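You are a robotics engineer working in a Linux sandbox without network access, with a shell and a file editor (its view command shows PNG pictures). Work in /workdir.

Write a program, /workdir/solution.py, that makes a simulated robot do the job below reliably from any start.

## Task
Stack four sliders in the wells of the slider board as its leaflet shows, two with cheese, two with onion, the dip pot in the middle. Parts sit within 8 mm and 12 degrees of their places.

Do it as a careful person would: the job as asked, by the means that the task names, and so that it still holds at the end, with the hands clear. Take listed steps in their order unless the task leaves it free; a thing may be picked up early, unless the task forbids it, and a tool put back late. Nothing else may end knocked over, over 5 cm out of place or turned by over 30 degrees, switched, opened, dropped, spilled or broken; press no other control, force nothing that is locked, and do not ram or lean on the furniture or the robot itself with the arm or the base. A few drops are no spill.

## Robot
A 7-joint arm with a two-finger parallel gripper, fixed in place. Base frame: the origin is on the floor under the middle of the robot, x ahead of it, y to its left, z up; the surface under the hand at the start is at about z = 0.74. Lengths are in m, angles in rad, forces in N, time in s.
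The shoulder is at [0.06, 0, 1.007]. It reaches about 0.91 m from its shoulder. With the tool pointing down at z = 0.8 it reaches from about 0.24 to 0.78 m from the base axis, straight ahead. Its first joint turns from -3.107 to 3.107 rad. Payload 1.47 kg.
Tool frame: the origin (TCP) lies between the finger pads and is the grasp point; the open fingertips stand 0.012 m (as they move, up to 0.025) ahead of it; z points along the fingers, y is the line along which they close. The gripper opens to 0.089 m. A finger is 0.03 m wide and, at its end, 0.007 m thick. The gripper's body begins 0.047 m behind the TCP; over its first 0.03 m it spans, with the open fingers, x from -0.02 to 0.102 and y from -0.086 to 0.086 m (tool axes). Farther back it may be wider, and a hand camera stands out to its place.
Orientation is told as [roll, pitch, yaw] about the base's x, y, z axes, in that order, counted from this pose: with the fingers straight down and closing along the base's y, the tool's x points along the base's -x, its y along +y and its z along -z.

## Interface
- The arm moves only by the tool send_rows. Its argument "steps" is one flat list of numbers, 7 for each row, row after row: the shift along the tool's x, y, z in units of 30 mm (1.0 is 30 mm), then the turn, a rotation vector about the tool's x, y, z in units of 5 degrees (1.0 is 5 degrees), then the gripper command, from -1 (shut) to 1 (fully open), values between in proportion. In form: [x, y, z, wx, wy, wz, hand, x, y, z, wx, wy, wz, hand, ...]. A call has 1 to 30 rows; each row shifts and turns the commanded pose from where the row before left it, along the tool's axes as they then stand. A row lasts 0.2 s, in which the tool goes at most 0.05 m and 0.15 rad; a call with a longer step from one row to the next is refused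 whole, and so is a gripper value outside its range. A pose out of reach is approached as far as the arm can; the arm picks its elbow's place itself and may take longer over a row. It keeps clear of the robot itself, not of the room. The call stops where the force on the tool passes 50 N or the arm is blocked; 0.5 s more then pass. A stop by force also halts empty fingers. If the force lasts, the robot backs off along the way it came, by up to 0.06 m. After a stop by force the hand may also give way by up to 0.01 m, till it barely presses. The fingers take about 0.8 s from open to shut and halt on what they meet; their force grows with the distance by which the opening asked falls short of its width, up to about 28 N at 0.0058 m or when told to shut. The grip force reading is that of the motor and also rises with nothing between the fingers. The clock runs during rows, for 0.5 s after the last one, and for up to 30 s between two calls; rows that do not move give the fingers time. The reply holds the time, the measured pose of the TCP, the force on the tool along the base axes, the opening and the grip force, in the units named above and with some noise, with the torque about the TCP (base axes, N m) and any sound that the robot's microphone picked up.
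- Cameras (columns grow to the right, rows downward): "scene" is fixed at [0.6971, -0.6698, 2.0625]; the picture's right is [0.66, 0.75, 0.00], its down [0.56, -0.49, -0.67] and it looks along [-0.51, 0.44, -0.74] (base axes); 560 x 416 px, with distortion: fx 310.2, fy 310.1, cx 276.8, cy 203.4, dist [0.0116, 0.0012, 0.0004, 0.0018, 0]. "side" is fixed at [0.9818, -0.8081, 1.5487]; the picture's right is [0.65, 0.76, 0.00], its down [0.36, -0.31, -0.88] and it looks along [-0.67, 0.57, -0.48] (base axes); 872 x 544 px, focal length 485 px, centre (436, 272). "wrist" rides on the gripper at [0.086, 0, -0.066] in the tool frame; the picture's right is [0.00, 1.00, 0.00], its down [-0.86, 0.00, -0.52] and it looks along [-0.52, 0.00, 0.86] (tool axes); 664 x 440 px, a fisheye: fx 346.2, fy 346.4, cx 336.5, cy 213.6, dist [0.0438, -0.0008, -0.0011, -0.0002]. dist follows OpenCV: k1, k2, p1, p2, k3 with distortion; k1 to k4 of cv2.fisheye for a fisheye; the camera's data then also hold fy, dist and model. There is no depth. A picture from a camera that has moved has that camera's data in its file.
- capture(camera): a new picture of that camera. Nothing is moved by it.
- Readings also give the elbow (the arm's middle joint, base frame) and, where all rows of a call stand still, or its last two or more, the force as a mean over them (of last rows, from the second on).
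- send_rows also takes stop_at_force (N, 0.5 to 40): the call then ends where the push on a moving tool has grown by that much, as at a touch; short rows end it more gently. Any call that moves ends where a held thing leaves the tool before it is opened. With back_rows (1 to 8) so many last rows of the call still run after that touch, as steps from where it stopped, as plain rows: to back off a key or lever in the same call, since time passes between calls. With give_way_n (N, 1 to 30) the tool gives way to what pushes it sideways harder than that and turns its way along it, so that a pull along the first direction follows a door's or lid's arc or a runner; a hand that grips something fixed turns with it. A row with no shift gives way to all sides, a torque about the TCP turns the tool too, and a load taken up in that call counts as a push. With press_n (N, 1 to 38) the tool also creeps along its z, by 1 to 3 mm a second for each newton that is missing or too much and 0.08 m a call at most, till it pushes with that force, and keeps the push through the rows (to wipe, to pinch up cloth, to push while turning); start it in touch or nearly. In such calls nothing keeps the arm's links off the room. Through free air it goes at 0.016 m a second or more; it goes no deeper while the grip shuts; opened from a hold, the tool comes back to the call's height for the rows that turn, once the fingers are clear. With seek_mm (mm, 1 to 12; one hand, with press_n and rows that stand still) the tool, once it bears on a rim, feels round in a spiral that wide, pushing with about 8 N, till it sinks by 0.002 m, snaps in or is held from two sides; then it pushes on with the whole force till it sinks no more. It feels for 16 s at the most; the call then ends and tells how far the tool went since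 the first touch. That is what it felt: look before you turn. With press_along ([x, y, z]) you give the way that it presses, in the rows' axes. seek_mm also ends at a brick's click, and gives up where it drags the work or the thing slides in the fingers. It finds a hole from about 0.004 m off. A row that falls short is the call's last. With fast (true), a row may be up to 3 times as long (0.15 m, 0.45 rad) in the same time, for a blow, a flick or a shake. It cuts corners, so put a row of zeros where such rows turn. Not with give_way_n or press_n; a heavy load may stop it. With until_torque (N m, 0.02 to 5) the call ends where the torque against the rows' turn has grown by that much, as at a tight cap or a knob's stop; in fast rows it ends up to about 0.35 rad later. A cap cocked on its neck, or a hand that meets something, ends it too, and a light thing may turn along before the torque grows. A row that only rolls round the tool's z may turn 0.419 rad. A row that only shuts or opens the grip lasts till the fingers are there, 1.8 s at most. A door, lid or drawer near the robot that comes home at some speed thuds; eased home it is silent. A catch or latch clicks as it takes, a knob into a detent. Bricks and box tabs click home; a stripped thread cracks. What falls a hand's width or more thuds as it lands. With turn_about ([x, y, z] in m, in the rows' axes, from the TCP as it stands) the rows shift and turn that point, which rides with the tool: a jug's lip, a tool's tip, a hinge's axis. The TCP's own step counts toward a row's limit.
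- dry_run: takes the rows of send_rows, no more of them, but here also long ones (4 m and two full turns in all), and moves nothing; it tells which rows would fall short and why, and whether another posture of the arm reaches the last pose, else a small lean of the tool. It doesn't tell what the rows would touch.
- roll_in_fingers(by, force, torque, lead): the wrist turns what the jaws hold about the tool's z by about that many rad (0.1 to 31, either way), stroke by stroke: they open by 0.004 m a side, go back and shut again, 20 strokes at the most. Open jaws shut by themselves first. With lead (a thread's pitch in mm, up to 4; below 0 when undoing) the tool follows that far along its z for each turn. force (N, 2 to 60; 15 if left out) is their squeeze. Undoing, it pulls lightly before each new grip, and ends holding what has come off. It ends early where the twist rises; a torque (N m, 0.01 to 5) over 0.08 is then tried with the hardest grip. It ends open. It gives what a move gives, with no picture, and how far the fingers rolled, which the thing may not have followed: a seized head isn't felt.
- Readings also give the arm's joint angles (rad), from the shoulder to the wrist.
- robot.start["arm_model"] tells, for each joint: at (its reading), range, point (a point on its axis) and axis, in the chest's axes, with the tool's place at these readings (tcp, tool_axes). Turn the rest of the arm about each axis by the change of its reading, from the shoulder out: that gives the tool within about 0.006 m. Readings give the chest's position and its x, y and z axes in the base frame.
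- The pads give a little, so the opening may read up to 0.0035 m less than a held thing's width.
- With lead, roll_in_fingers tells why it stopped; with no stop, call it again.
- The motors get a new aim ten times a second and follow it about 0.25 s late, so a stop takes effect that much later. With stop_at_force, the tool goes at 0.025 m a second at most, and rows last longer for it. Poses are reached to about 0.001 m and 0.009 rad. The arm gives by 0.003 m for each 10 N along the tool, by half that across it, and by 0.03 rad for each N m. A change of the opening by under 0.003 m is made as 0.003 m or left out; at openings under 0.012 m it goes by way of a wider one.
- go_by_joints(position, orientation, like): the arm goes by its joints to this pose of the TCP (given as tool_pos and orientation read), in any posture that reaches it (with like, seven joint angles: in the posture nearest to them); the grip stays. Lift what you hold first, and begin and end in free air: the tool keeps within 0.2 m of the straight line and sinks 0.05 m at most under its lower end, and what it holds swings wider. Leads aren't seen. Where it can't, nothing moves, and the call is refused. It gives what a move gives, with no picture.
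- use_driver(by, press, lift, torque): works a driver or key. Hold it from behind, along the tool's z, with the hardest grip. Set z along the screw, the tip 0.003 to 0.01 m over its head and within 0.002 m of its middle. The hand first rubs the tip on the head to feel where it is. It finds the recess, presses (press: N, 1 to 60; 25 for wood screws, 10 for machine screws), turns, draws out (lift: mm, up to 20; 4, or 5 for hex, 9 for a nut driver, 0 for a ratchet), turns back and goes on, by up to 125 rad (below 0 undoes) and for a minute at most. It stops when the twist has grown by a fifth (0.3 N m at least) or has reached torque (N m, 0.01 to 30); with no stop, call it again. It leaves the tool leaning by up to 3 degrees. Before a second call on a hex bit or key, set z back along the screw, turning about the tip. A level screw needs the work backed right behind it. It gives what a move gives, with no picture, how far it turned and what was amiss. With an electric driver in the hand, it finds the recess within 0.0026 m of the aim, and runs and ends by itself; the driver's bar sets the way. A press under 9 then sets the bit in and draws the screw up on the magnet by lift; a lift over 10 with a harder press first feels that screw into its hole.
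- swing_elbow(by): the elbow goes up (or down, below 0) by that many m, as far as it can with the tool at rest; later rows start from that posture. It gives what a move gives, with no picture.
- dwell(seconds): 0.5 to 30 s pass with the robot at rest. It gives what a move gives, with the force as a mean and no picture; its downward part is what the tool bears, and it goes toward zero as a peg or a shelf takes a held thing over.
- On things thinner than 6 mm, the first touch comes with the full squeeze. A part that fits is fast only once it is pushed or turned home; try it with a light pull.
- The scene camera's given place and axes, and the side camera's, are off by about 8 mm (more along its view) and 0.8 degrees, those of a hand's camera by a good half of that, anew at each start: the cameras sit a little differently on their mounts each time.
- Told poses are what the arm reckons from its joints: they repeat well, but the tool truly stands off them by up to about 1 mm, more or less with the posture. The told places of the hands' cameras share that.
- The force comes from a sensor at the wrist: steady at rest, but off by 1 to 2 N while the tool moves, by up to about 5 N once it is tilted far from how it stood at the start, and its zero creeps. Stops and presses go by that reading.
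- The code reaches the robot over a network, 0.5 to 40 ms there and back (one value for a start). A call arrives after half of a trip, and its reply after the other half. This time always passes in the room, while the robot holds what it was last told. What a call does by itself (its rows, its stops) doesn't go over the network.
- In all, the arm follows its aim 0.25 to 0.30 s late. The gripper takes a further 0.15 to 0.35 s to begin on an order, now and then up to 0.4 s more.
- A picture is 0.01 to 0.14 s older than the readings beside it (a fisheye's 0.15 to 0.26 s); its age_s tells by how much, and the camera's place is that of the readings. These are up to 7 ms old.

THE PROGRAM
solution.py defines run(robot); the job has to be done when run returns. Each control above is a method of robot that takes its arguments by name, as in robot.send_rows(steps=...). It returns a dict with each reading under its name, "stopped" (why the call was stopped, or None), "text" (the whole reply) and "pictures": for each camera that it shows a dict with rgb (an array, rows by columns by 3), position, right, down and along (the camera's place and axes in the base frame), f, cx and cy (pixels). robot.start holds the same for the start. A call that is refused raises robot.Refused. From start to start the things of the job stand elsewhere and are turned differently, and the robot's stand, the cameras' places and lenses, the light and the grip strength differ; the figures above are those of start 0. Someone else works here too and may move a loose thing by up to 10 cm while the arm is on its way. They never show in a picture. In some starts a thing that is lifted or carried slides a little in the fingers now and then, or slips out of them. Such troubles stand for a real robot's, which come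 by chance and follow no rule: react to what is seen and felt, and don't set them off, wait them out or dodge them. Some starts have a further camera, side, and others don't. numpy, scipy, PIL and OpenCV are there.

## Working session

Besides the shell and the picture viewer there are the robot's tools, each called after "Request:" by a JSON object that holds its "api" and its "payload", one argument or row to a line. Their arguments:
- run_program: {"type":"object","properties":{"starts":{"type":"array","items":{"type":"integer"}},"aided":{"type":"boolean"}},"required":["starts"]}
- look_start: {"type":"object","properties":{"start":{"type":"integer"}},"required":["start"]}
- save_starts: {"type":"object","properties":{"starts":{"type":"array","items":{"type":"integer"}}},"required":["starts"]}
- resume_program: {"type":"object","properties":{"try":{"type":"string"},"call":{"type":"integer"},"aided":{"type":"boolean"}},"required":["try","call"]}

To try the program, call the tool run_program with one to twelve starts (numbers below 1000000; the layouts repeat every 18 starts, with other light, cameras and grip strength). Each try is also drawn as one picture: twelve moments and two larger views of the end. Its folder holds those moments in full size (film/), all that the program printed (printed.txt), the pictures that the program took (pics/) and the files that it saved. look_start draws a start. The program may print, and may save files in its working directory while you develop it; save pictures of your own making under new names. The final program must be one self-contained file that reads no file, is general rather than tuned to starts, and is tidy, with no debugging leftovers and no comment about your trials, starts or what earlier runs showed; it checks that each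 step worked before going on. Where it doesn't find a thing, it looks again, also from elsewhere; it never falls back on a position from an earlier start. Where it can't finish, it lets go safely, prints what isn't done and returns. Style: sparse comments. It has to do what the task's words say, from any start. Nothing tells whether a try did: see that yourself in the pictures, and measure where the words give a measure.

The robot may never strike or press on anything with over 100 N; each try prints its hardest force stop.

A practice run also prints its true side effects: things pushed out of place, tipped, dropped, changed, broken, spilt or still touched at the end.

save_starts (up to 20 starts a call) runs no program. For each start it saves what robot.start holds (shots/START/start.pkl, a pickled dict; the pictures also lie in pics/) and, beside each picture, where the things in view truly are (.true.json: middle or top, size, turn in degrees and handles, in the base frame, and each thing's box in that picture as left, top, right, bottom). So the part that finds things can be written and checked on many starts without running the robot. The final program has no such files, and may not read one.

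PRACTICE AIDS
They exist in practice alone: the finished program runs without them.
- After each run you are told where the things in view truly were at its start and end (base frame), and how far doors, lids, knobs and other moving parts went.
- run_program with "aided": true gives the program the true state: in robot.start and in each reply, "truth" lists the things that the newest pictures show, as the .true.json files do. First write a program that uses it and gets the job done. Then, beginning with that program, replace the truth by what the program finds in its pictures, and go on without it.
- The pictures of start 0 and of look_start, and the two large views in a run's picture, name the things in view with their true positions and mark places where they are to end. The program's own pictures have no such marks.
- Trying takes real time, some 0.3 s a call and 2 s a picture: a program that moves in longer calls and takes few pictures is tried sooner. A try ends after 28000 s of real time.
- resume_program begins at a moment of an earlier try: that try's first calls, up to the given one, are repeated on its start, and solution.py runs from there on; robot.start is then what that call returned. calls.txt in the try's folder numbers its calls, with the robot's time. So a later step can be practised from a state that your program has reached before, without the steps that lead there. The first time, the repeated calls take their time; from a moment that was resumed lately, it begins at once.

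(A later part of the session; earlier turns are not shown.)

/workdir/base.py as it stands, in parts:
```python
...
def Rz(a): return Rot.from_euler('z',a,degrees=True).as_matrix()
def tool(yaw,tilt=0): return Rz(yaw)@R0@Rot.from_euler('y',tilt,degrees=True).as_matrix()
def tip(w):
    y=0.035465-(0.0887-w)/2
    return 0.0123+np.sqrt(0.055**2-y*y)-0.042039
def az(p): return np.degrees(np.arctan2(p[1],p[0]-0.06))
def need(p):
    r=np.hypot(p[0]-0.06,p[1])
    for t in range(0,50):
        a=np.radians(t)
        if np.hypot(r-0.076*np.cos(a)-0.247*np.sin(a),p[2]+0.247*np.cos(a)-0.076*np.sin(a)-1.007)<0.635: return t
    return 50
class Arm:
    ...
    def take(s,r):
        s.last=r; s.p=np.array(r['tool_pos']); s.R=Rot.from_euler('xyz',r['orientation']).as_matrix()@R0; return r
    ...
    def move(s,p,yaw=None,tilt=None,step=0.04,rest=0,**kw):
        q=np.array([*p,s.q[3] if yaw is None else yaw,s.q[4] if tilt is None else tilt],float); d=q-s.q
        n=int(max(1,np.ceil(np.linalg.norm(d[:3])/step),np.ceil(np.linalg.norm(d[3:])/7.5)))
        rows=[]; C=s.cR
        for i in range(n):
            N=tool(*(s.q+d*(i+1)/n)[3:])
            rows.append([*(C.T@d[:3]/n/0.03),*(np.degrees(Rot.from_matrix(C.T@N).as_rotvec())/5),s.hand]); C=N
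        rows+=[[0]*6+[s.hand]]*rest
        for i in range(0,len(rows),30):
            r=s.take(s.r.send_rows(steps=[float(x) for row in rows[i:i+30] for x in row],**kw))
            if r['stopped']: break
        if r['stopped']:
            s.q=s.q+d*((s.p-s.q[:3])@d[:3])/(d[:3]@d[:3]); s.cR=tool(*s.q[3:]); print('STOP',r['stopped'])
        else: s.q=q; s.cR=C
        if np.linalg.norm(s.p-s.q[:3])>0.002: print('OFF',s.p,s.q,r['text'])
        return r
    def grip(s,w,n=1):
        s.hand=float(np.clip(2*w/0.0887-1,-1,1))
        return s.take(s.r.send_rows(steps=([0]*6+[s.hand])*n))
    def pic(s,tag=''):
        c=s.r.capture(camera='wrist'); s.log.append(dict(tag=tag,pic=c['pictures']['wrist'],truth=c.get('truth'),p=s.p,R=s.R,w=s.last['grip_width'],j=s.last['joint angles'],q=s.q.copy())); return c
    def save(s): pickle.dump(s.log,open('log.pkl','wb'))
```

View /workdir/v/a.png

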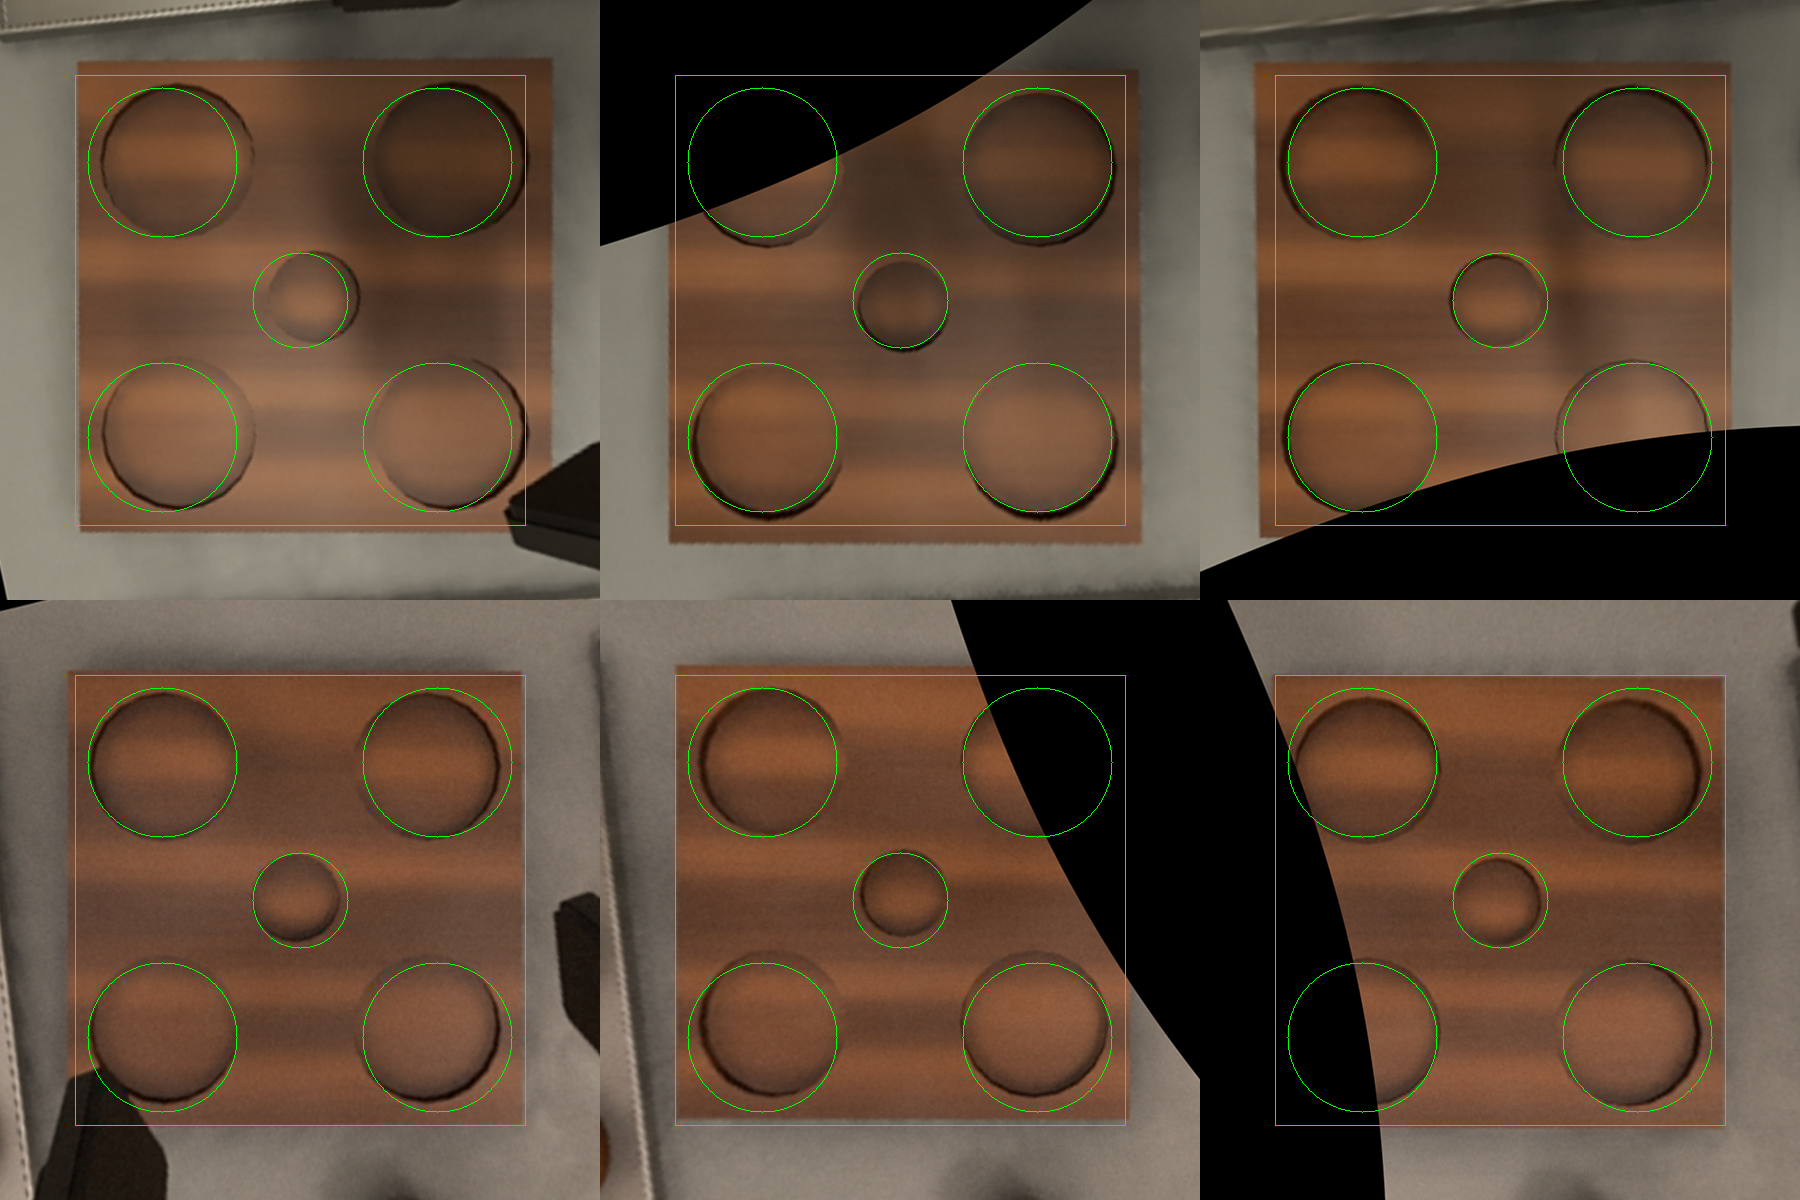

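```bash
cd /workdir; cat base.py > solution.py; cat >> solution.py <<'E'
H={'dip pot':0.030,'bun base':0.016,'grilled patty':0.014,'cheese square':0.005,'onion slice':0.007,'bun top':0.025}
W={'dip pot':0.0322,'bun base':0.053,'grilled patty':0.0525,'cheese square':0.042,'onion slice':0.046,'bun top':0.053}
LOW={'dip pot':0.012,'bun base':0.006,'grilled patty':0.003,'cheese square':0.0,'onion slice':0.0,'bun top':0.002}
def run(robot):
    a=Arm(robot); out=open('trace.txt','w')
    prev=[dict(t) for t in robot.start['truth']]
    def T(): return a.last['truth']
    def note(tag,held=None):
        for i,(p,t) in enumerate(zip(prev,T())):
            if i==held:
                print(tag,'t',a.last['time'],t['name'],'inhand',np.round(a.R.T@(t['centre']-a.p)*1000,1),'tilt',t['tilt'],'gf',a.last['gripper_force'],'w',a.last['grip_width'],'F',a.last['contact_force'],a.last['stopped'] or '',file=out)
            elif np.linalg.norm(np.subtract(p['centre'],t['centre']))>0.0015 or abs(p['tilt']-t['tilt'])>1: print('  MOVED',tag,a.last['time'],t['name'],p['centre'],t['centre'],p['yaw'],t['yaw'],t['tilt'],'tool',a.p,file=out)
            prev[i]=dict(t)
        out.flush()
    def well(k):
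        b=T()[0]; y=(b['yaw']+90-az(b['centre'])+45)%90-45+az(b['centre'])
        return np.array(b['centre'][:2])+(Rz(y)@[*k,0])[:2]*0.052,y
    used=set(); top={}
    K=[(1,-1),(1,1),(-1,-1),(-1,1)]
    plan=[('dip pot',(0,0))]+[('bun base',k) for k in K]+[('grilled patty',k) for k in K]+[('onion slice',K[0]),('cheese square',K[2]),('cheese square',K[3])]+[('bun top',K[i]) for i in (0,2,3)]
    for name,k in plan:
      for attempt in range(3):
        i=[i for i,t in enumerate(T()) if t['name']==name and i not in used][0]
        D=T()[i]['size'][0]; a.hand=2*(D+0.012)/0.0887-1
        for again in range(3):
            t=T()[i]; c=np.array(t['centre']); w,by=well(k)
            yaw=by-180
            if name=='cheese square': yaw=(t['yaw']-yaw+45)%90-45+yaw
            tilt=max(need([*c[:2],0.85]),need([*w,0.87]))
            if np.hypot(*c[:2])>np.hypot(*T()[0]['centre'][:2])+0.1: tilt=max(tilt,22)
            s,co=np.sin(np.radians(tilt)),np.cos(np.radians(tilt))
            dx=min(0.006,0.02*s)
            R=tool(yaw,tilt); tp=tip(W[name]+0.002)
            low=R@[-0.015,0,tp]; ref=R@[-dx,0,tp-0.004]
            off=np.array([-ref[0],-ref[1],LOW[name]-low[2]])
            foot=np.array([*c[:2],t['foot_top_z'][0]])
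            a.move([*(foot+off)[:2],0.865],yaw,tilt,rest=1); note('above')
            if np.linalg.norm(np.array(T()[i]['centre'])-c)<0.002: break
        a.move(foot+off,step=0.03); note('down')
        a.grip(W[name]); note('grip',i)
        offt=R.T@off; zc=max([0.785]+list(top.values()))+0.012
        r=a.move([*(foot+off)[:2],zc+off[2]],step=0.02); note('lift',i)
        if not r['stopped']:
            w,by=well(k); off2=tool(by-180,tilt)@offt
            r=a.move(np.array([*w,zc])+off2,by-180,step=0.025,rest=1); note('carry',i)
        if not r['stopped']:
            a.pic('hover '+name); a.take(robot.dwell(seconds=0.5)); note('hover',i)
            w,by=well(k); tc=np.array(T()[i]['centre']); z=top.get(k,0.753)
            r=a.move(a.q[:3]+[*(w-tc[:2]),z+0.008-T()[i]['foot_top_z'][0]],step=0.02); note('near',i)
        if not r['stopped']:
            r=a.move(a.q[:3]-[0,0,0.012],step=0.002,stop_at_force=2.5); note('set',i)
        a.grip(D+0.012); a.take(robot.dwell(seconds=0.5)); note('open',i)
        a.move([*a.q[:2],0.885],rest=1); note('up'); a.pic('after '+name)
        t=T()[i]; w,_=well(k); e=np.linalg.norm(w-t['centre'][:2])
        print('RESULT',name,k,'tilt',tilt,'err',round(e*1000,1),t['foot_top_z'],t['tilt'],file=out)
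        if e<0.005 and t['tilt']<5: used.add(i); top[k]=t['foot_top_z'][1]; break
    a.save(); out.close()
E
sed -i "s/; print('STOP',r\['stopped'\])//" solution.py
```

```text
(no output)
```

Request:
{"api": "run_program", "payload": {
  "starts": [11,13,14,15,16,17],
  "aided": true
}}

```text
start 11: the program ran to its end; ended at 251 s after 195 calls; force stops 0; side effects: none; picture: runs/007_start11/film.png
truly, at the start (base frame, m): slider board middle [0.366, 0.451, 0.748], turned -48.0 degrees; dip pot middle [0.237, 0.222, 0.755], turned -180.0 degrees; bun base middle [0.093, 0.438, 0.752], turned 135.0 degrees; grilled patty middle [0.343, 0.192, 0.751], turned 137.0 degrees; cheese square middle [0.404, 0.134, 0.751], turned -43.0 degrees; bun top middle [0.034, 0.498, 0.756], turned 135.0 degrees; bun base middle [0.163, 0.325, 0.748], turned 115.0 degrees; grilled patty middle [0.399, 0.252, 0.751], turned 172.0 degrees; cheese square middle [0.461, 0.195, 0.751], turned -37.0 degrees; bun top middle [0.095, 0.568, 0.756], turned 71.0 degrees; bun base middle [0.173, 0.518, 0.752], turned 31.0 degrees; grilled patty middle [0.279, 0.335, 0.747], turned 149.0 degrees; onion slice middle [0.517, 0.255, 0.752], turned -31.0 degrees; bun top middle [0.166, 0.634, 0.756], turned -66.0 degrees; bun base middle [0.27, 0.613, 0.752], turned -15.0 degrees; grilled patty middle [0.513, 0.373, 0.751], turned -118.0 degrees
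truly, at the end (base frame, m): slider board middle [0.366, 0.451, 0.748], turned -48.0 degrees; dip pot middle [0.366, 0.451, 0.767], turned 179.0 degrees; bun base middle [0.44, 0.448, 0.76], turned 135.0 degrees; grilled patty middle [0.44, 0.447, 0.775], turned 137.0 degrees; cheese square middle [0.362, 0.378, 0.784], turned -47.0 degrees; bun top middle [0.44, 0.447, 0.801], turned 135.0 degrees; bun base middle [0.369, 0.525, 0.76], turned 115.0 degrees; grilled patty middle [0.37, 0.525, 0.775], turned 172.0 degrees; cheese square middle [0.293, 0.455, 0.784], turned -48.0 degrees; bun top middle [0.361, 0.377, 0.799], turned 72.0 degrees; bun base middle [0.363, 0.378, 0.76], turned 31.0 degrees; grilled patty middle [0.362, 0.379, 0.775], turned 149.0 degrees; onion slice middle [0.44, 0.447, 0.785], turned -31.0 degrees; bun top middle [0.293, 0.455, 0.799], turned -60.0 degrees; bun base middle [0.293, 0.455, 0.76], turned -15.0 degrees; grilled patty middle [0.292, 0.455, 0.775], turned -118.0 degrees
OFF [0.3682 0.5241 0.7908] [   0.36869748    0.52587664    0.79001505 -138.            0.        ] time: 48.0
tool_pos: [0.3682, 0.5241, 0.7908]
orientation: [0.0, 0.002, -2.407]
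contact_force: [0.0, 0.0, 0.2]
ft_torque: [0.0, 0.0, 0.0]
grip_width: 0.0548
gripper_force: 5.0
joint angles: [0.846, 0.684, 0.236, 1.616, -0.195, 0.864, 0.424]
elbow: [0.1998, 0.1762, 1.2021]
joints allow a turn about the tool's z of: [3.142, -3.84]
chest position: [0.0002, 0.0001, 1.0071]
chest axes: [[1.0, 0.0, 0.0], [0.0, 1.0, 0.0], [0.0, 0.0, 1.0]]
OFF [0.4405 0.4451 0.8251] [   0.43943832    0.44715126    0.82501505 -138.            0.        ] time: 208.2
tool_pos: [0.4405, 0.4451, 0.8251]
orientation: [0.0, -0.004, -2.407]
contact_force: [0.1, 0.1, 0.2]
ft_torque: [-0.02, 0.02, 0.0]
grip_width: 0.0552
gripper_force: 3.1
joint angles: [0.606, 0.567, 0.305, 1.712, -0.208, 0.899, 0.26]
elbow: [0.2151, 0.127, 1.227]
joints allow a turn about the tool's z of: [3.491, -3.665]
chest position: [0.0002, 0.0001, 1.0071]
chest axes: [[1.0, -0.0001, 0.0], [0.0001, 1.0, 0.0], [0.0, 0.0, 1.0]]
OFF [0.1673 0.6326 0.85  ] [   0.166         0.634         0.84901505 -138.            0.        ] time: 241.1
tool_pos: [0.1673, 0.6326, 0.85]
orientation: [0.002, -0.004, -2.409]
contact_force: [0.2, 0.3, 0.0]
ft_torque: [-0.04, 0.02, -0.01]
grip_width: 0.0552
gripper_force: 3.2
joint angles: [1.124, 0.744, 0.398, 1.368, -0.3, 1.093, 0.833]
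elbow: [0.1429, 0.2199, 1.19]
joints allow a turn about the tool's z of: [2.443, -4.189]
chest position: [0.0002, 0.0001, 1.0071]
chest axes: [[1.0, 0.0, 0.0], [0.0, 1.0, 0.0], [0.0, 0.0, 1.0]]

start 13: the program ran to its end; ended at 268 s after 212 calls; force stops 0; side effects: none; picture: runs/007_start13/film.png
truly, at the start (base frame, m): slider board middle [0.354, 0.45, 0.748], turned -48.0 degrees; dip pot middle [0.272, 0.295, 0.755], turned 145.0 degrees; bun base middle [0.102, 0.437, 0.752], turned 137.0 degrees; grilled patty middle [0.31, 0.18, 0.751], turned 135.0 degrees; cheese square middle [0.37, 0.121, 0.751], turned -45.0 degrees; bun top middle [0.088, 0.544, 0.756], turned 28.0 degrees; bun base middle [0.159, 0.497, 0.752], turned -153.0 degrees; grilled patty middle [0.369, 0.239, 0.751], turned 170.0 degrees; cheese square middle [0.428, 0.18, 0.751], turned -39.0 degrees; bun top middle [0.168, 0.343, 0.752], turned 133.0 degrees; bun base middle [0.216, 0.557, 0.752], turned -83.0 degrees; grilled patty middle [0.427, 0.298, 0.751], turned -155.0 degrees; onion slice middle [0.487, 0.239, 0.752], turned -33.0 degrees; bun top middle [0.155, 0.615, 0.756], turned -123.0 degrees; bun base middle [0.273, 0.618, 0.752], turned -13.0 degrees; grilled patty middle [0.486, 0.357, 0.751], turned -120.0 degrees
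truly, at the end (base frame, m): slider board middle [0.354, 0.45, 0.748], turned -48.0 degrees; dip pot middle [0.355, 0.45, 0.767], turned 147.0 degrees; bun base middle [0.428, 0.446, 0.76], turned 136.0 degrees; grilled patty middle [0.428, 0.446, 0.775], turned 135.0 degrees; cheese square middle [0.35, 0.376, 0.784], turned -48.0 degrees; bun top middle [0.427, 0.446, 0.801], turned 29.0 degrees; bun base middle [0.358, 0.523, 0.76], turned -153.0 degrees; grilled patty middle [0.358, 0.524, 0.775], turned 170.0 degrees; cheese square middle [0.281, 0.454, 0.784], turned -48.0 degrees; bun top middle [0.35, 0.377, 0.799], turned 133.0 degrees; bun base middle [0.35, 0.377, 0.76], turned -81.0 degrees; grilled patty middle [0.35, 0.378, 0.775], turned -154.0 degrees; onion slice middle [0.427, 0.447, 0.785], turned -33.0 degrees; bun top middle [0.281, 0.455, 0.799], turned -124.0 degrees; bun base middle [0.282, 0.454, 0.76], turned -14.0 degrees; grilled patty middle [0.281, 0.454, 0.775], turned -120.0 degrees
tation: [-0.007, 0.0, -2.248]
contact_force: [0.0, -0.5, 0.4]
ft_torque: [0.08, 0.01, -0.02]
grip_width: 0.0437
gripper_force: 4.2
joint angles: [0.648, 0.052, -0.195, 2.443, 0.028, 0.649, -0.463]
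elbow: [0.119, 0.0319, 1.297]
joints allow a turn about the tool's z of: [3.491, -2.618]
chest position: [-0.0, 0.0, 1.0072]
chest axes: [[1.0, 0.0, 0.0], [0.0, 1.0, 0.0], [0.0, 0.0, 1.0]]
OFF [0.1696 0.3417 0.8654] [   0.168    0.343    0.865 -138.       0.   ] time: 236.9
tool_pos: [0.1696, 0.3417, 0.8654]
orientation: [-0.003, 0.0, -2.405]
contact_force: [-0.3, -1.0, 0.3]
ft_torque: [0.15, -0.02, -0.02]
grip_width: 0.0684
gripper_force: 0.2
joint angles: [1.038, -0.22, 0.222, 2.587, 0.073, 0.77, 0.464]
elbow: [0.043, -0.0059, 1.3039]
joints allow a turn about the tool's z of: [2.967, -3.665]
chest position: [-0.0, 0.0, 1.0072]
chest axes: [[1.0, 0.0, 0.0], [0.0, 1.0, 0.0], [0.0, 0.0, 1.0]]
OFF [0.1699 0.3422 0.8497] [   0.168         0.343         0.84901505 -138.            0.        ] time: 240.9
tool_pos: [0.1699, 0.3422, 0.8497]
orientation: [-0.005, -0.002, -2.405]
contact_force: [0.2, -0.8, -0.1]
ft_torque: [0.13, 0.05, -0.03]
grip_width: 0.0551
gripper_force: 4.7
joint angles: [1.011, -0.182, 0.251, 2.604, 0.077, 0.714, 0.464]
elbow: [0.047, 0.004, 1.3041]
joints allow a turn about the tool's z of: [2.618, -3.665]
chest position: [-0.0, 0.0, 1.0072]
chest axes: [[1.0, 0.0, 0.0], [0.0, 1.0, 0.0], [0.0, 0.0, 1.0]]
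OFF [0.1547 0.6133 0.8666] [   0.155    0.615    0.865 -138.       0.   ] time: 252.9
tool_pos: [0.1547, 0.6133, 0.8666]
orientation: [-0.002, -0.003, -2.403]
contact_force: [-0.1, -0.6, 0.1]
ft_torque: [0.1, 0.01, -0.02]
grip_width: 0.0684
gripper_force: 0.1
joint angles: [1.26, 0.614, 0.204, 1.491, -0.131, 1.052, 0.756]
elbow: [0.114, 0.204, 1.2169]
joints allow a turn about the tool's z of: [2.618, -4.189]
chest position: [-0.0, 0.0, 1.0072]
chest axes: [[1.0, 0.0001, 0.0], [-0.0001, 1.0, 0.0], [0.0, 0.0, 1.0]]
OFF [0.1551 0.6137 0.8507] [   0.155         0.615         0.84901505 -138.            0.        ] time: 257.9
tool_pos: [0.1551, 0.6137, 0.8507]
orientation: [-0.002, -0.004, -2.405]
contact_force: [0.0, -0.2, -0.1]
ft_torque: [0.04, 0.03, -0.03]
grip_width: 0.0548
gripper_force: 3.2
joint angles: [1.279, 0.632, 0.178, 1.506, -0.119, 1.016, 0.75]
elbow: [0.1129, 0.2079, 1.2131]
joints allow a turn about the tool's z of: [2.618, -4.189]
chest position: [-0.0, 0.0, 1.0072]
chest axes: [[1.0, 0.0, 0.0], [0.0, 1.0, 0.0], [0.0, 0.0, 1.0]]

start 14: the program ran to its end; ended at 249 s after 195 calls; force stops 0; side effects: none; picture: runs/007_start14/film.png
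truly, at the start (base frame, m): slider board middle [0.428, 0.526, 0.748], turned -43.0 degrees; dip pot middle [0.222, 0.35, 0.755], turned -161.0 degrees; bun base middle [0.174, 0.519, 0.752], turned 132.0 degrees; grilled patty middle [0.256, 0.424, 0.747], turned -112.0 degrees; cheese square middle [0.455, 0.201, 0.751], turned -44.0 degrees; bun top middle [0.118, 0.581, 0.756], turned 132.0 degrees; bun base middle [0.236, 0.575, 0.752], turned -158.0 degrees; grilled patty middle [0.334, 0.356, 0.747], turned -100.0 degrees; cheese square middle [0.513, 0.26, 0.751], turned -38.0 degrees; bun top middle [0.179, 0.637, 0.756], turned -178.0 degrees; bun base middle [0.297, 0.63, 0.752], turned -88.0 degrees; grilled patty middle [0.511, 0.378, 0.751], turned -154.0 degrees; onion slice middle [0.571, 0.32, 0.752], turned -32.0 degrees; bun top middle [0.241, 0.693, 0.756], turned -128.0 degrees; bun base middle [0.359, 0.686, 0.752], turned -18.0 degrees; grilled patty middle [0.568, 0.438, 0.751], turned -119.0 degrees
truly, at the end (base frame, m): slider board middle [0.428, 0.526, 0.748], turned -43.0 degrees; dip pot middle [0.428, 0.526, 0.767], turned -161.0 degrees; bun base middle [0.502, 0.528, 0.76], turned 132.0 degrees; grilled patty middle [0.502, 0.528, 0.775], turned -112.0 degrees; cheese square middle [0.431, 0.453, 0.784], turned -43.0 degrees; bun top middle [0.502, 0.529, 0.801], turned 131.0 degrees; bun base middle [0.426, 0.601, 0.76], turned -161.0 degrees; grilled patty middle [0.426, 0.6, 0.775], turned -99.0 degrees; cheese square middle [0.356, 0.525, 0.784], turned -43.0 degrees; bun top middle [0.431, 0.453, 0.799], turned 178.0 degrees; bun base middle [0.431, 0.452, 0.76], turned -88.0 degrees; grilled patty middle [0.431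, 0.453, 0.775], turned -154.0 degrees; onion slice middle [0.502, 0.529, 0.785], turned -32.0 degrees; bun top middle [0.355, 0.524, 0.799], turned -127.0 degrees; bun base middle [0.356, 0.523, 0.76], turned -18.0 degrees; grilled patty middle [0.355, 0.524, 0.775], turned -120.0 degrees
: [0.1661, 0.0861, 1.271]
joints allow a turn about the tool's z of: [4.014, -2.793]
chest position: [-0.0, 0.0001, 1.0072]
chest axes: [[1.0, -0.0001, 0.0], [0.0001, 1.0, 0.0], [0.0, 0.0, 1.0]]
OFF [0.5135 0.2624 0.7731] [   0.513         0.26          0.77267445 -128.            0.        ] time: 181.7
tool_pos: [0.5135, 0.2624, 0.7731]
orientation: [-0.002, 0.0, -2.241]
contact_force: [0.0, -0.5, 0.7]
ft_torque: [0.08, 0.0, 0.01]
grip_width: 0.0563
gripper_force: 0.0
joint angles: [0.784, 0.483, -0.269, 2.019, 0.206, 0.665, -0.52]
elbow: [0.198, 0.1179, 1.2431]
joints allow a turn about the tool's z of: [4.014, -3.316]
chest position: [-0.0, 0.0001, 1.0072]
chest axes: [[1.0, 0.0, 0.0], [0.0, 1.0, 0.0], [0.0, 0.0, 1.0]]
OFF [0.3538 0.5252 0.8256] [   0.35450569    0.52343352    0.82467445 -133.            0.        ] time: 188.8
tool_pos: [0.3538, 0.5252, 0.8256]
orientation: [-0.002, 0.002, -2.316]
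contact_force: [0.2, -0.3, 0.1]
ft_torque: [0.05, 0.03, 0.01]
grip_width: 0.0436
gripper_force: 4.1
joint angles: [1.197, 0.599, -0.168, 1.635, 0.12, 0.916, 0.159]
elbow: [0.1439, 0.1911, 1.22]
joints allow a turn about the tool's z of: [3.316, -3.84]
chest position: [-0.0, 0.0001, 1.0072]
chest axes: [[1.0, 0.0001, 0.0], [-0.0001, 1.0, 0.0], [0.0, 0.0, 1.0]]
OFF [0.3566 0.5257 0.8144] [   0.35701139    0.52386704    0.81267445 -133.            0.        ] time: 190.6
tool_pos: [0.3566, 0.5257, 0.8144]
orientation: [-0.002, 0.002, -2.316]
contact_force: [0.2, -0.3, 0.2]
ft_torque: [0.05, 0.02, 0.0]
grip_width: 0.0436
gripper_force: 4.3
joint angles: [1.19, 0.623, -0.162, 1.634, 0.124, 0.895, 0.154]
elbow: [0.1471, 0.1939, 1.2148]
joints allow a turn about the tool's z of: [3.316, -3.84]
chest position: [-0.0, 0.0001, 1.0072]
chest axes: [[1.0, 0.0, 0.0], [0.0, 1.0, 0.0], [0.0, 0.0, 1.0]]
OFF [0.357  0.5263 0.8061] [   0.35701139    0.52386704    0.8061     -133.            0.        ] time: 192.7
tool_pos: [0.357, 0.5263, 0.8061]
orientation: [-0.002, 0.0, -2.316]
contact_force: [-0.1, -0.4, 1.1]
ft_torque: [0.02, 0.0, 0.0]
grip_width: 0.0436
gripper_force: 4.2
joint angles: [1.187, 0.637, -0.159, 1.634, 0.124, 0.88, 0.154]
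elbow: [0.149, 0.197, 1.2121]
joints allow a turn about the tool's z of: [3.316, -3.84]
chest position: [-0.0, 0.0001, 1.0072]
chest axes: [[1.0, 0.0, 0.0], [0.0, 1.0, 0.0], [0.0, 0.0, 1.0]]
stopped in row 7: the force on the tool changed by as much as was asked; the commanded pose now lies on the row's line, as far along as the tool got

start 15: the program ran to its end; ended at 248 s after 195 calls; force stops 0; side effects: none; picture: runs/007_start15/film.png
truly, at the start (base frame, m): slider board middle [0.458, 0.561, 0.748], turned -46.0 degrees; dip pot middle [0.306, 0.5, 0.755], turned 128.0 degrees; bun base middle [0.226, 0.444, 0.748], turned 61.0 degrees; grilled patty middle [0.343, 0.433, 0.747], turned 138.0 degrees; cheese square middle [0.485, 0.244, 0.751], turned -45.0 degrees; bun top middle [0.126, 0.572, 0.756], turned 135.0 degrees; bun base middle [0.244, 0.572, 0.752], turned -155.0 degrees; grilled patty middle [0.484, 0.362, 0.751], turned 170.0 degrees; cheese square middle [0.543, 0.303, 0.751], turned -39.0 degrees; bun top middle [0.185, 0.631, 0.756], turned -175.0 degrees; bun base middle [0.303, 0.631, 0.752], turned -85.0 degrees; grilled patty middle [0.543, 0.421, 0.751], turned -155.0 degrees; onion slice middle [0.602, 0.362, 0.752], turned -33.0 degrees; bun top middle [0.243, 0.69, 0.756], turned -125.0 degrees; bun base middle [0.361, 0.69, 0.752], turned -15.0 degrees; grilled patty middle [0.601, 0.48, 0.751], turned -120.0 degrees
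truly, at the end (base frame, m): slider board middle [0.458, 0.561, 0.748], turned -46.0 degrees; dip pot middle [0.459, 0.561, 0.767], turned 128.0 degrees; bun base middle [0.533, 0.56, 0.76], turned 55.0 degrees; grilled patty middle [0.532, 0.561, 0.775], turned 138.0 degrees; cheese square middle [0.457, 0.488, 0.784], turned -46.0 degrees; bun top middle [0.532, 0.56, 0.801], turned 135.0 degrees; bun base middle [0.459, 0.634, 0.76], turned -154.0 degrees; grilled patty middle [0.459, 0.635, 0.775], turned 170.0 degrees; cheese square middle [0.384, 0.562, 0.784], turned -46.0 degrees; bun top middle [0.457, 0.487, 0.799], turned -174.0 degrees; bun base middle [0.458, 0.489, 0.76], turned -82.0 degrees; grilled patty middle [0.457, 0.488, 0.775], turned -155.0 degrees; onion slice middle [0.531, 0.56, 0.785], turned -34.0 degrees; bun top middle [0.385, 0.563, 0.799], turned -125.0 degrees; bun base middle [0.384, 0.562, 0.76], turned -14.0 degrees; grilled patty middle [0.385, 0.563, 0.775], turned -125.0 degrees
, 1.073, 0.138]
elbow: [0.2441, 0.212, 1.105]
joints allow a turn about the tool's z of: [3.142, -3.316]
chest position: [0.0001, 0.0001, 1.007]
chest axes: [[1.0, 0.0, 0.0], [0.0, 1.0, 0.0], [0.0, 0.0, 1.0]]
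stopped in row 7: the force on the tool changed by as much as was asked; the commanded pose now lies on the row's line, as far along as the tool got
OFF [0.5323 0.5602 0.8853] [   0.53421675    0.55858855    0.885      -136.            7.        ] time: 212.7
tool_pos: [0.5323, 0.5602, 0.8853]
orientation: [0.0, 0.124, -2.375]
contact_force: [-0.1, -0.5, 0.1]
ft_torque: [0.06, -0.02, 0.0]
grip_width: 0.0679
gripper_force: 0.1
joint angles: [0.846, 1.011, 0.066, 0.775, -0.073, 1.234, 0.133]
elbow: [0.2401, 0.2091, 1.1178]
joints allow a turn about the tool's z of: [3.142, -3.316]
chest position: [0.0001, 0.0001, 1.007]
chest axes: [[1.0, 0.0, 0.0], [0.0, 1.0, 0.0], [0.0, 0.0, 1.0]]
OFF [0.1836 0.6328 0.8646] [   0.185    0.631    0.865 -136.       0.   ] time: 215.4
tool_pos: [0.1836, 0.6328, 0.8646]
orientation: [0.0, 0.0, -2.379]
contact_force: [0.1, -0.6, -0.2]
ft_torque: [0.08, 0.02, 0.0]
grip_width: 0.0679
gripper_force: 0.0
joint angles: [1.271, 0.703, 0.154, 1.342, -0.11, 1.105, 0.675]
elbow: [0.1201, 0.2211, 1.1968]
joints allow a turn about the tool's z of: [2.618, -4.014]
chest position: [0.0001, 0.0001, 1.007]
chest axes: [[1.0, 0.0001, 0.0], [-0.0001, 1.0, 0.0], [0.0, 0.0, 1.0]]
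OFF [0.2425 0.6917 0.8636] [   0.2430737     0.69007117    0.865      -136.            3.        ] time: 234.2
tool_pos: [0.2425, 0.6917, 0.8636]
orientation: [0.0, 0.049, -2.376]
contact_force: [0.3, -0.6, -0.1]
ft_torque: [0.09, 0.04, 0.02]
grip_width: 0.0684
gripper_force: 0.0
joint angles: [1.274, 1.031, 0.113, 0.78, -0.129, 1.293, 0.599]
elbow: [0.1362, 0.268, 1.113]
joints allow a turn about the tool's z of: [2.618, -3.84]
chest position: [0.0001, 0.0001, 1.007]
chest axes: [[1.0, 0.0001, 0.0], [-0.0001, 1.0, 0.0], [0.0, 0.0, 1.0]]
OFF [0.2432 0.692  0.7674] [   0.2430737     0.69007117    0.76876992 -136.            3.        ] time: 235.7
tool_pos: [0.2432, 0.692, 0.7674]
orientation: [0.0, 0.049, -2.377]
contact_force: [0.3, -0.2, 0.2]
ft_torque: [0.08, 0.02, -0.01]
grip_width: 0.0684
gripper_force: 0.3
joint angles: [1.267, 1.124, 0.108, 0.89, -0.138, 1.091, 0.609]
elbow: [0.1399, 0.2751, 1.0871]
joints allow a turn about the tool's z of: [2.618, -3.84]
chest position: [0.0001, 0.0001, 1.007]
chest axes: [[1.0, 0.0, 0.0], [0.0, 1.0, 0.0], [0.0, 0.0, 1.0]]

start 16: the program ran to its end; ended at 282 s after 216 calls; force stops 0; side effects: none; picture: runs/007_start16/film.png
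truly, at the start (base frame, m): slider board middle [0.419, 0.43, 0.748], turned -41.0 degrees; dip pot middle [0.24, 0.289, 0.755], turned -148.0 degrees; bun base middle [0.153, 0.409, 0.752], turned 138.0 degrees; grilled patty middle [0.319, 0.322, 0.747], turned 39.0 degrees; cheese square middle [0.444, 0.111, 0.751], turned -45.0 degrees; bun top middle [0.09, 0.465, 0.756], turned 138.0 degrees; bun base middle [0.208, 0.471, 0.752], turned -152.0 degrees; grilled patty middle [0.412, 0.183, 0.751], turned -66.0 degrees; cheese square middle [0.502, 0.17, 0.751], turned -39.0 degrees; bun top middle [0.146, 0.527, 0.756], turned -172.0 degrees; bun base middle [0.264, 0.532, 0.752], turned -82.0 degrees; grilled patty middle [0.501, 0.288, 0.751], turned -155.0 degrees; onion slice middle [0.561, 0.229, 0.752], turned -33.0 degrees; bun top middle [0.246, 0.652, 0.756], turned -44.0 degrees; bun base middle [0.319, 0.594, 0.752], turned -12.0 degrees; grilled patty middle [0.56, 0.347, 0.751], turned -120.0 degrees
truly, at the end (base frame, m): slider board middle [0.419, 0.43, 0.748], turned -41.0 degrees; dip pot middle [0.419, 0.431, 0.767], turned -147.0 degrees; bun base middle [0.492, 0.436, 0.76], turned 138.0 degrees; grilled patty middle [0.493, 0.436, 0.775], turned 39.0 degrees; cheese square middle [0.424, 0.357, 0.784], turned -41.0 degrees; bun top middle [0.493, 0.436, 0.801], turned 138.0 degrees; bun base middle [0.414, 0.503, 0.76], turned -152.0 degrees; grilled patty middle [0.414, 0.504, 0.775], turned -66.0 degrees; cheese square middle [0.346, 0.425, 0.784], turned -41.0 degrees; bun top middle [0.424, 0.357, 0.799], turned -172.0 degrees; bun base middle [0.424, 0.357, 0.76], turned -89.0 degrees; grilled patty middle [0.424, 0.356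, 0.775], turned -155.0 degrees; onion slice middle [0.492, 0.435, 0.785], turned -32.0 degrees; bun top middle [0.346, 0.425, 0.799], turned -45.0 degrees; bun base middle [0.345, 0.425, 0.76], turned -12.0 degrees; grilled patty middle [0.346, 0.425, 0.775], turned -121.0 degrees
act_force: [-2.1, -0.1, 6.9]
ft_torque: [0.13, 0.25, 0.04]
grip_width: 0.07
gripper_force: 2.4
joint angles: [0.84, 0.63, 0.41, 1.805, -0.333, 0.77, 0.564]
elbow: [0.186, 0.1708, 1.2152]
joints allow a turn about the tool's z of: [3.316, -4.014]
chest position: [-0.0003, -0.0001, 1.0071]
chest axes: [[1.0, 0.0, 0.0001], [0.0, 1.0, 0.0001], [-0.0001, -0.0001, 1.0]]
OFF [0.1446 0.5274 0.8506] [   0.146         0.527         0.84901505 -131.            0.        ] time: 253.4
tool_pos: [0.1446, 0.5274, 0.8506]
orientation: [0.0, 0.001, -2.288]
contact_force: [0.1, -0.5, -0.2]
ft_torque: [0.08, 0.0, 0.0]
grip_width: 0.0548
gripper_force: 4.7
joint angles: [0.932, 0.396, 0.524, 1.936, -0.255, 0.873, 0.733]
elbow: [0.1311, 0.14, 1.2601]
joints allow a turn about the tool's z of: [2.443, -4.189]
chest position: [-0.0002, 0.0, 1.0071]
chest axes: [[1.0, 0.0, 0.0], [0.0, 1.0, 0.0], [0.0, 0.0, 1.0]]
OFF [0.2449 0.652  0.8667] [   0.246    0.652    0.865 -131.       0.   ] time: 267.2
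tool_pos: [0.2449, 0.652, 0.8667]
orientation: [-0.004, 0.005, -2.287]
contact_force: [0.0, -0.3, 0.3]
ft_torque: [0.06, 0.01, -0.01]
grip_width: 0.0684
gripper_force: 0.0
joint angles: [1.068, 0.873, 0.396, 1.094, -0.318, 1.223, 0.585]
elbow: [0.1649, 0.2338, 1.1581]
joints allow a turn about the tool's z of: [2.618, -3.84]
chest position: [-0.0002, 0.0, 1.0071]
chest axes: [[1.0, 0.0001, 0.0], [-0.0001, 1.0, 0.0], [0.0, 0.0, 1.0]]
OFF [0.2454 0.6525 0.7708] [   0.246         0.652         0.76801505 -131.            0.        ] time: 268.6
tool_pos: [0.2454, 0.6525, 0.7708]
orientation: [-0.005, 0.005, -2.287]
contact_force: [0.3, -0.1, 0.4]
ft_torque: [0.04, 0.05, 0.0]
grip_width: 0.0684
gripper_force: 0.1
joint angles: [1.073, 0.99, 0.361, 1.168, -0.347, 1.037, 0.604]
elbow: [0.173, 0.2482, 1.1269]
joints allow a turn about the tool's z of: [2.793, -3.84]
chest position: [-0.0002, 0.0, 1.0071]
chest axes: [[1.0, 0.0, 0.0], [0.0, 1.0, 0.0], [0.0, 0.0, 1.0]]
OFF [0.2453 0.6516 0.851 ] [   0.246         0.652         0.84901505 -131.            0.        ] time: 271.6
tool_pos: [0.2453, 0.6516, 0.851]
orientation: [-0.005, 0.005, -2.287]
contact_force: [0.3, -0.1, 0.3]
ft_torque: [0.0, 0.04, 0.0]
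grip_width: 0.0552
gripper_force: 3.7
joint angles: [1.072, 0.885, 0.382, 1.119, -0.314, 1.187, 0.583]
elbow: [0.1661, 0.235, 1.155]
joints allow a turn about the tool's z of: [2.793, -3.84]
chest position: [-0.0002, 0.0, 1.0071]
chest axes: [[1.0, 0.0, 0.0], [0.0, 1.0, 0.0], [0.0, 0.0, 1.0]]

start 17: the program ran to its end; ended at 268 s after 211 calls; force stops 0; side effects: none; picture: runs/007_start17/film.png
truly, at the start (base frame, m): slider board middle [0.287, 0.528, 0.748], turned -47.0 degrees; dip pot middle [0.157, 0.424, 0.755], turned 34.0 degrees; bun base middle [0.217, 0.351, 0.748], turned 39.0 degrees; grilled patty middle [0.284, 0.304, 0.751], turned 135.0 degrees; cheese square middle [0.343, 0.244, 0.751], turned -45.0 degrees; bun top middle [0.019, 0.597, 0.756], turned 137.0 degrees; bun base middle [0.137, 0.6, 0.752], turned -153.0 degrees; grilled patty middle [0.343, 0.362, 0.751], turned 170.0 degrees; cheese square middle [0.402, 0.303, 0.751], turned -39.0 degrees; bun top middle [0.076, 0.658, 0.756], turned -173.0 degrees; bun base middle [0.194, 0.661, 0.752], turned -83.0 degrees; grilled patty middle [0.401, 0.421, 0.751], turned -155.0 degrees; onion slice middle [0.461, 0.362, 0.752], turned -33.0 degrees; bun top middle [0.132, 0.718, 0.756], turned -123.0 degrees; bun base middle [0.25, 0.722, 0.752], turned -13.0 degrees; grilled patty middle [0.444, 0.225, 0.747], turned 32.0 degrees
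truly, at the end (base frame, m): slider board middle [0.287, 0.528, 0.748], turned -47.0 degrees; dip pot middle [0.287, 0.528, 0.767], turned 28.0 degrees; bun base middle [0.361, 0.526, 0.76], turned 39.0 degrees; grilled patty middle [0.361, 0.527, 0.775], turned 135.0 degrees; cheese square middle [0.285, 0.454, 0.784], turned -47.0 degrees; bun top middle [0.361, 0.526, 0.801], turned 137.0 degrees; bun base middle [0.29, 0.601, 0.76], turned -152.0 degrees; grilled patty middle [0.289, 0.602, 0.775], turned 170.0 degrees; cheese square middle [0.214, 0.531, 0.784], turned -46.0 degrees; bun top middle [0.284, 0.455, 0.799], turned -172.0 degrees; bun base middle [0.285, 0.454, 0.76], turned -83.0 degrees; grilled patty middle [0.285, 0.455, 0.775], turned -155.0 degrees; onion slice middle [0.361, 0.526, 0.785], turned -34.0 degrees; bun top middle [0.214, 0.531, 0.799], turned -124.0 degrees; bun base middle [0.214, 0.532, 0.76], turned -13.0 degrees; grilled patty middle [0.214, 0.532, 0.775], turned 31.0 degrees
OFF [0.0193 0.5946 0.7686] [ 1.90000000e-02  5.97000000e-01  7.68015051e-01 -1.37000000e+02
  0.00000000e+00] time: 219.0
tool_pos: [0.0193, 0.5946, 0.7686]
orientation: [0.003, -0.003, -2.386]
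contact_force: [0.0, -0.1, -0.2]
ft_torque: [0.01, 0.01, 0.0]
grip_width: 0.0685
gripper_force: 0.0
joint angles: [1.445, 0.689, 0.229, 1.677, -0.201, 0.803, 1.009]
elbow: [0.0771, 0.226, 1.2011]
joints allow a turn about the tool's z of: [2.618, -4.538]
chest position: [0.0001, -0.0001, 1.0073]
chest axes: [[1.0, 0.0, 0.0], [0.0, 1.0, 0.0], [0.0, 0.0, 1.0]]
OFF [0.0198 0.595  0.8253] [ 1.90000000e-02  5.97000000e-01  8.25015051e-01 -1.37000000e+02
  0.00000000e+00] time: 221.5
tool_pos: [0.0198, 0.595, 0.8253]
orientation: [0.003, -0.003, -2.386]
contact_force: [0.0, -0.3, 0.0]
ft_torque: [0.04, 0.0, 0.0]
grip_width: 0.0552
gripper_force: 3.5
joint angles: [1.429, 0.595, 0.251, 1.655, -0.175, 0.918, 0.991]
elbow: [0.076, 0.2059, 1.221]
joints allow a turn about the tool's z of: [2.618, -4.538]
chest position: [0.0001, -0.0001, 1.0073]
chest axes: [[1.0, 0.0, 0.0], [0.0, 1.0, 0.0], [0.0, 0.0, 1.0]]
OFF [0.0773 0.6562 0.8502] [ 7.60000000e-02  6.58000000e-01  8.49015051e-01 -1.37000000e+02
  0.00000000e+00] time: 240.4
tool_pos: [0.0773, 0.6562, 0.8502]
orientation: [-0.001, -0.003, -2.387]
contact_force: [-0.1, -0.1, -0.2]
ft_torque: [0.02, -0.01, 0.0]
grip_width: 0.0544
gripper_force: 4.5
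joint angles: [1.389, 0.775, 0.232, 1.278, -0.178, 1.112, 0.881]
elbow: [0.092, 0.2399, 1.181]
joints allow a turn about the tool's z of: [2.443, -4.189]
chest position: [0.0001, -0.0001, 1.0073]
chest axes: [[1.0, 0.0, 0.0], [0.0, 1.0, 0.0], [0.0, 0.0, 1.0]]
OFF [0.131  0.7152 0.8645] [ 1.31133014e-01  7.17191523e-01  8.65000000e-01 -1.37000000e+02
  2.20000000e+01] time: 253.5
tool_pos: [0.131, 0.7152, 0.8645]
orientation: [0.001, 0.38, -2.388]
contact_force: [0.4, -0.1, -0.3]
ft_torque: [0.02, 0.05, 0.02]
grip_width: 0.068
gripper_force: 0.2
joint angles: [1.449, 0.787, 0.131, 1.292, -0.487, 0.846, 1.061]
elbow: [0.0832, 0.2431, 1.1768]
joints allow a turn about the tool's z of: [2.618, -4.363]
chest position: [0.0001, -0.0001, 1.0073]
chest axes: [[1.0, 0.0001, 0.0], [-0.0001, 1.0, 0.0], [0.0, 0.0, 1.0]]
```

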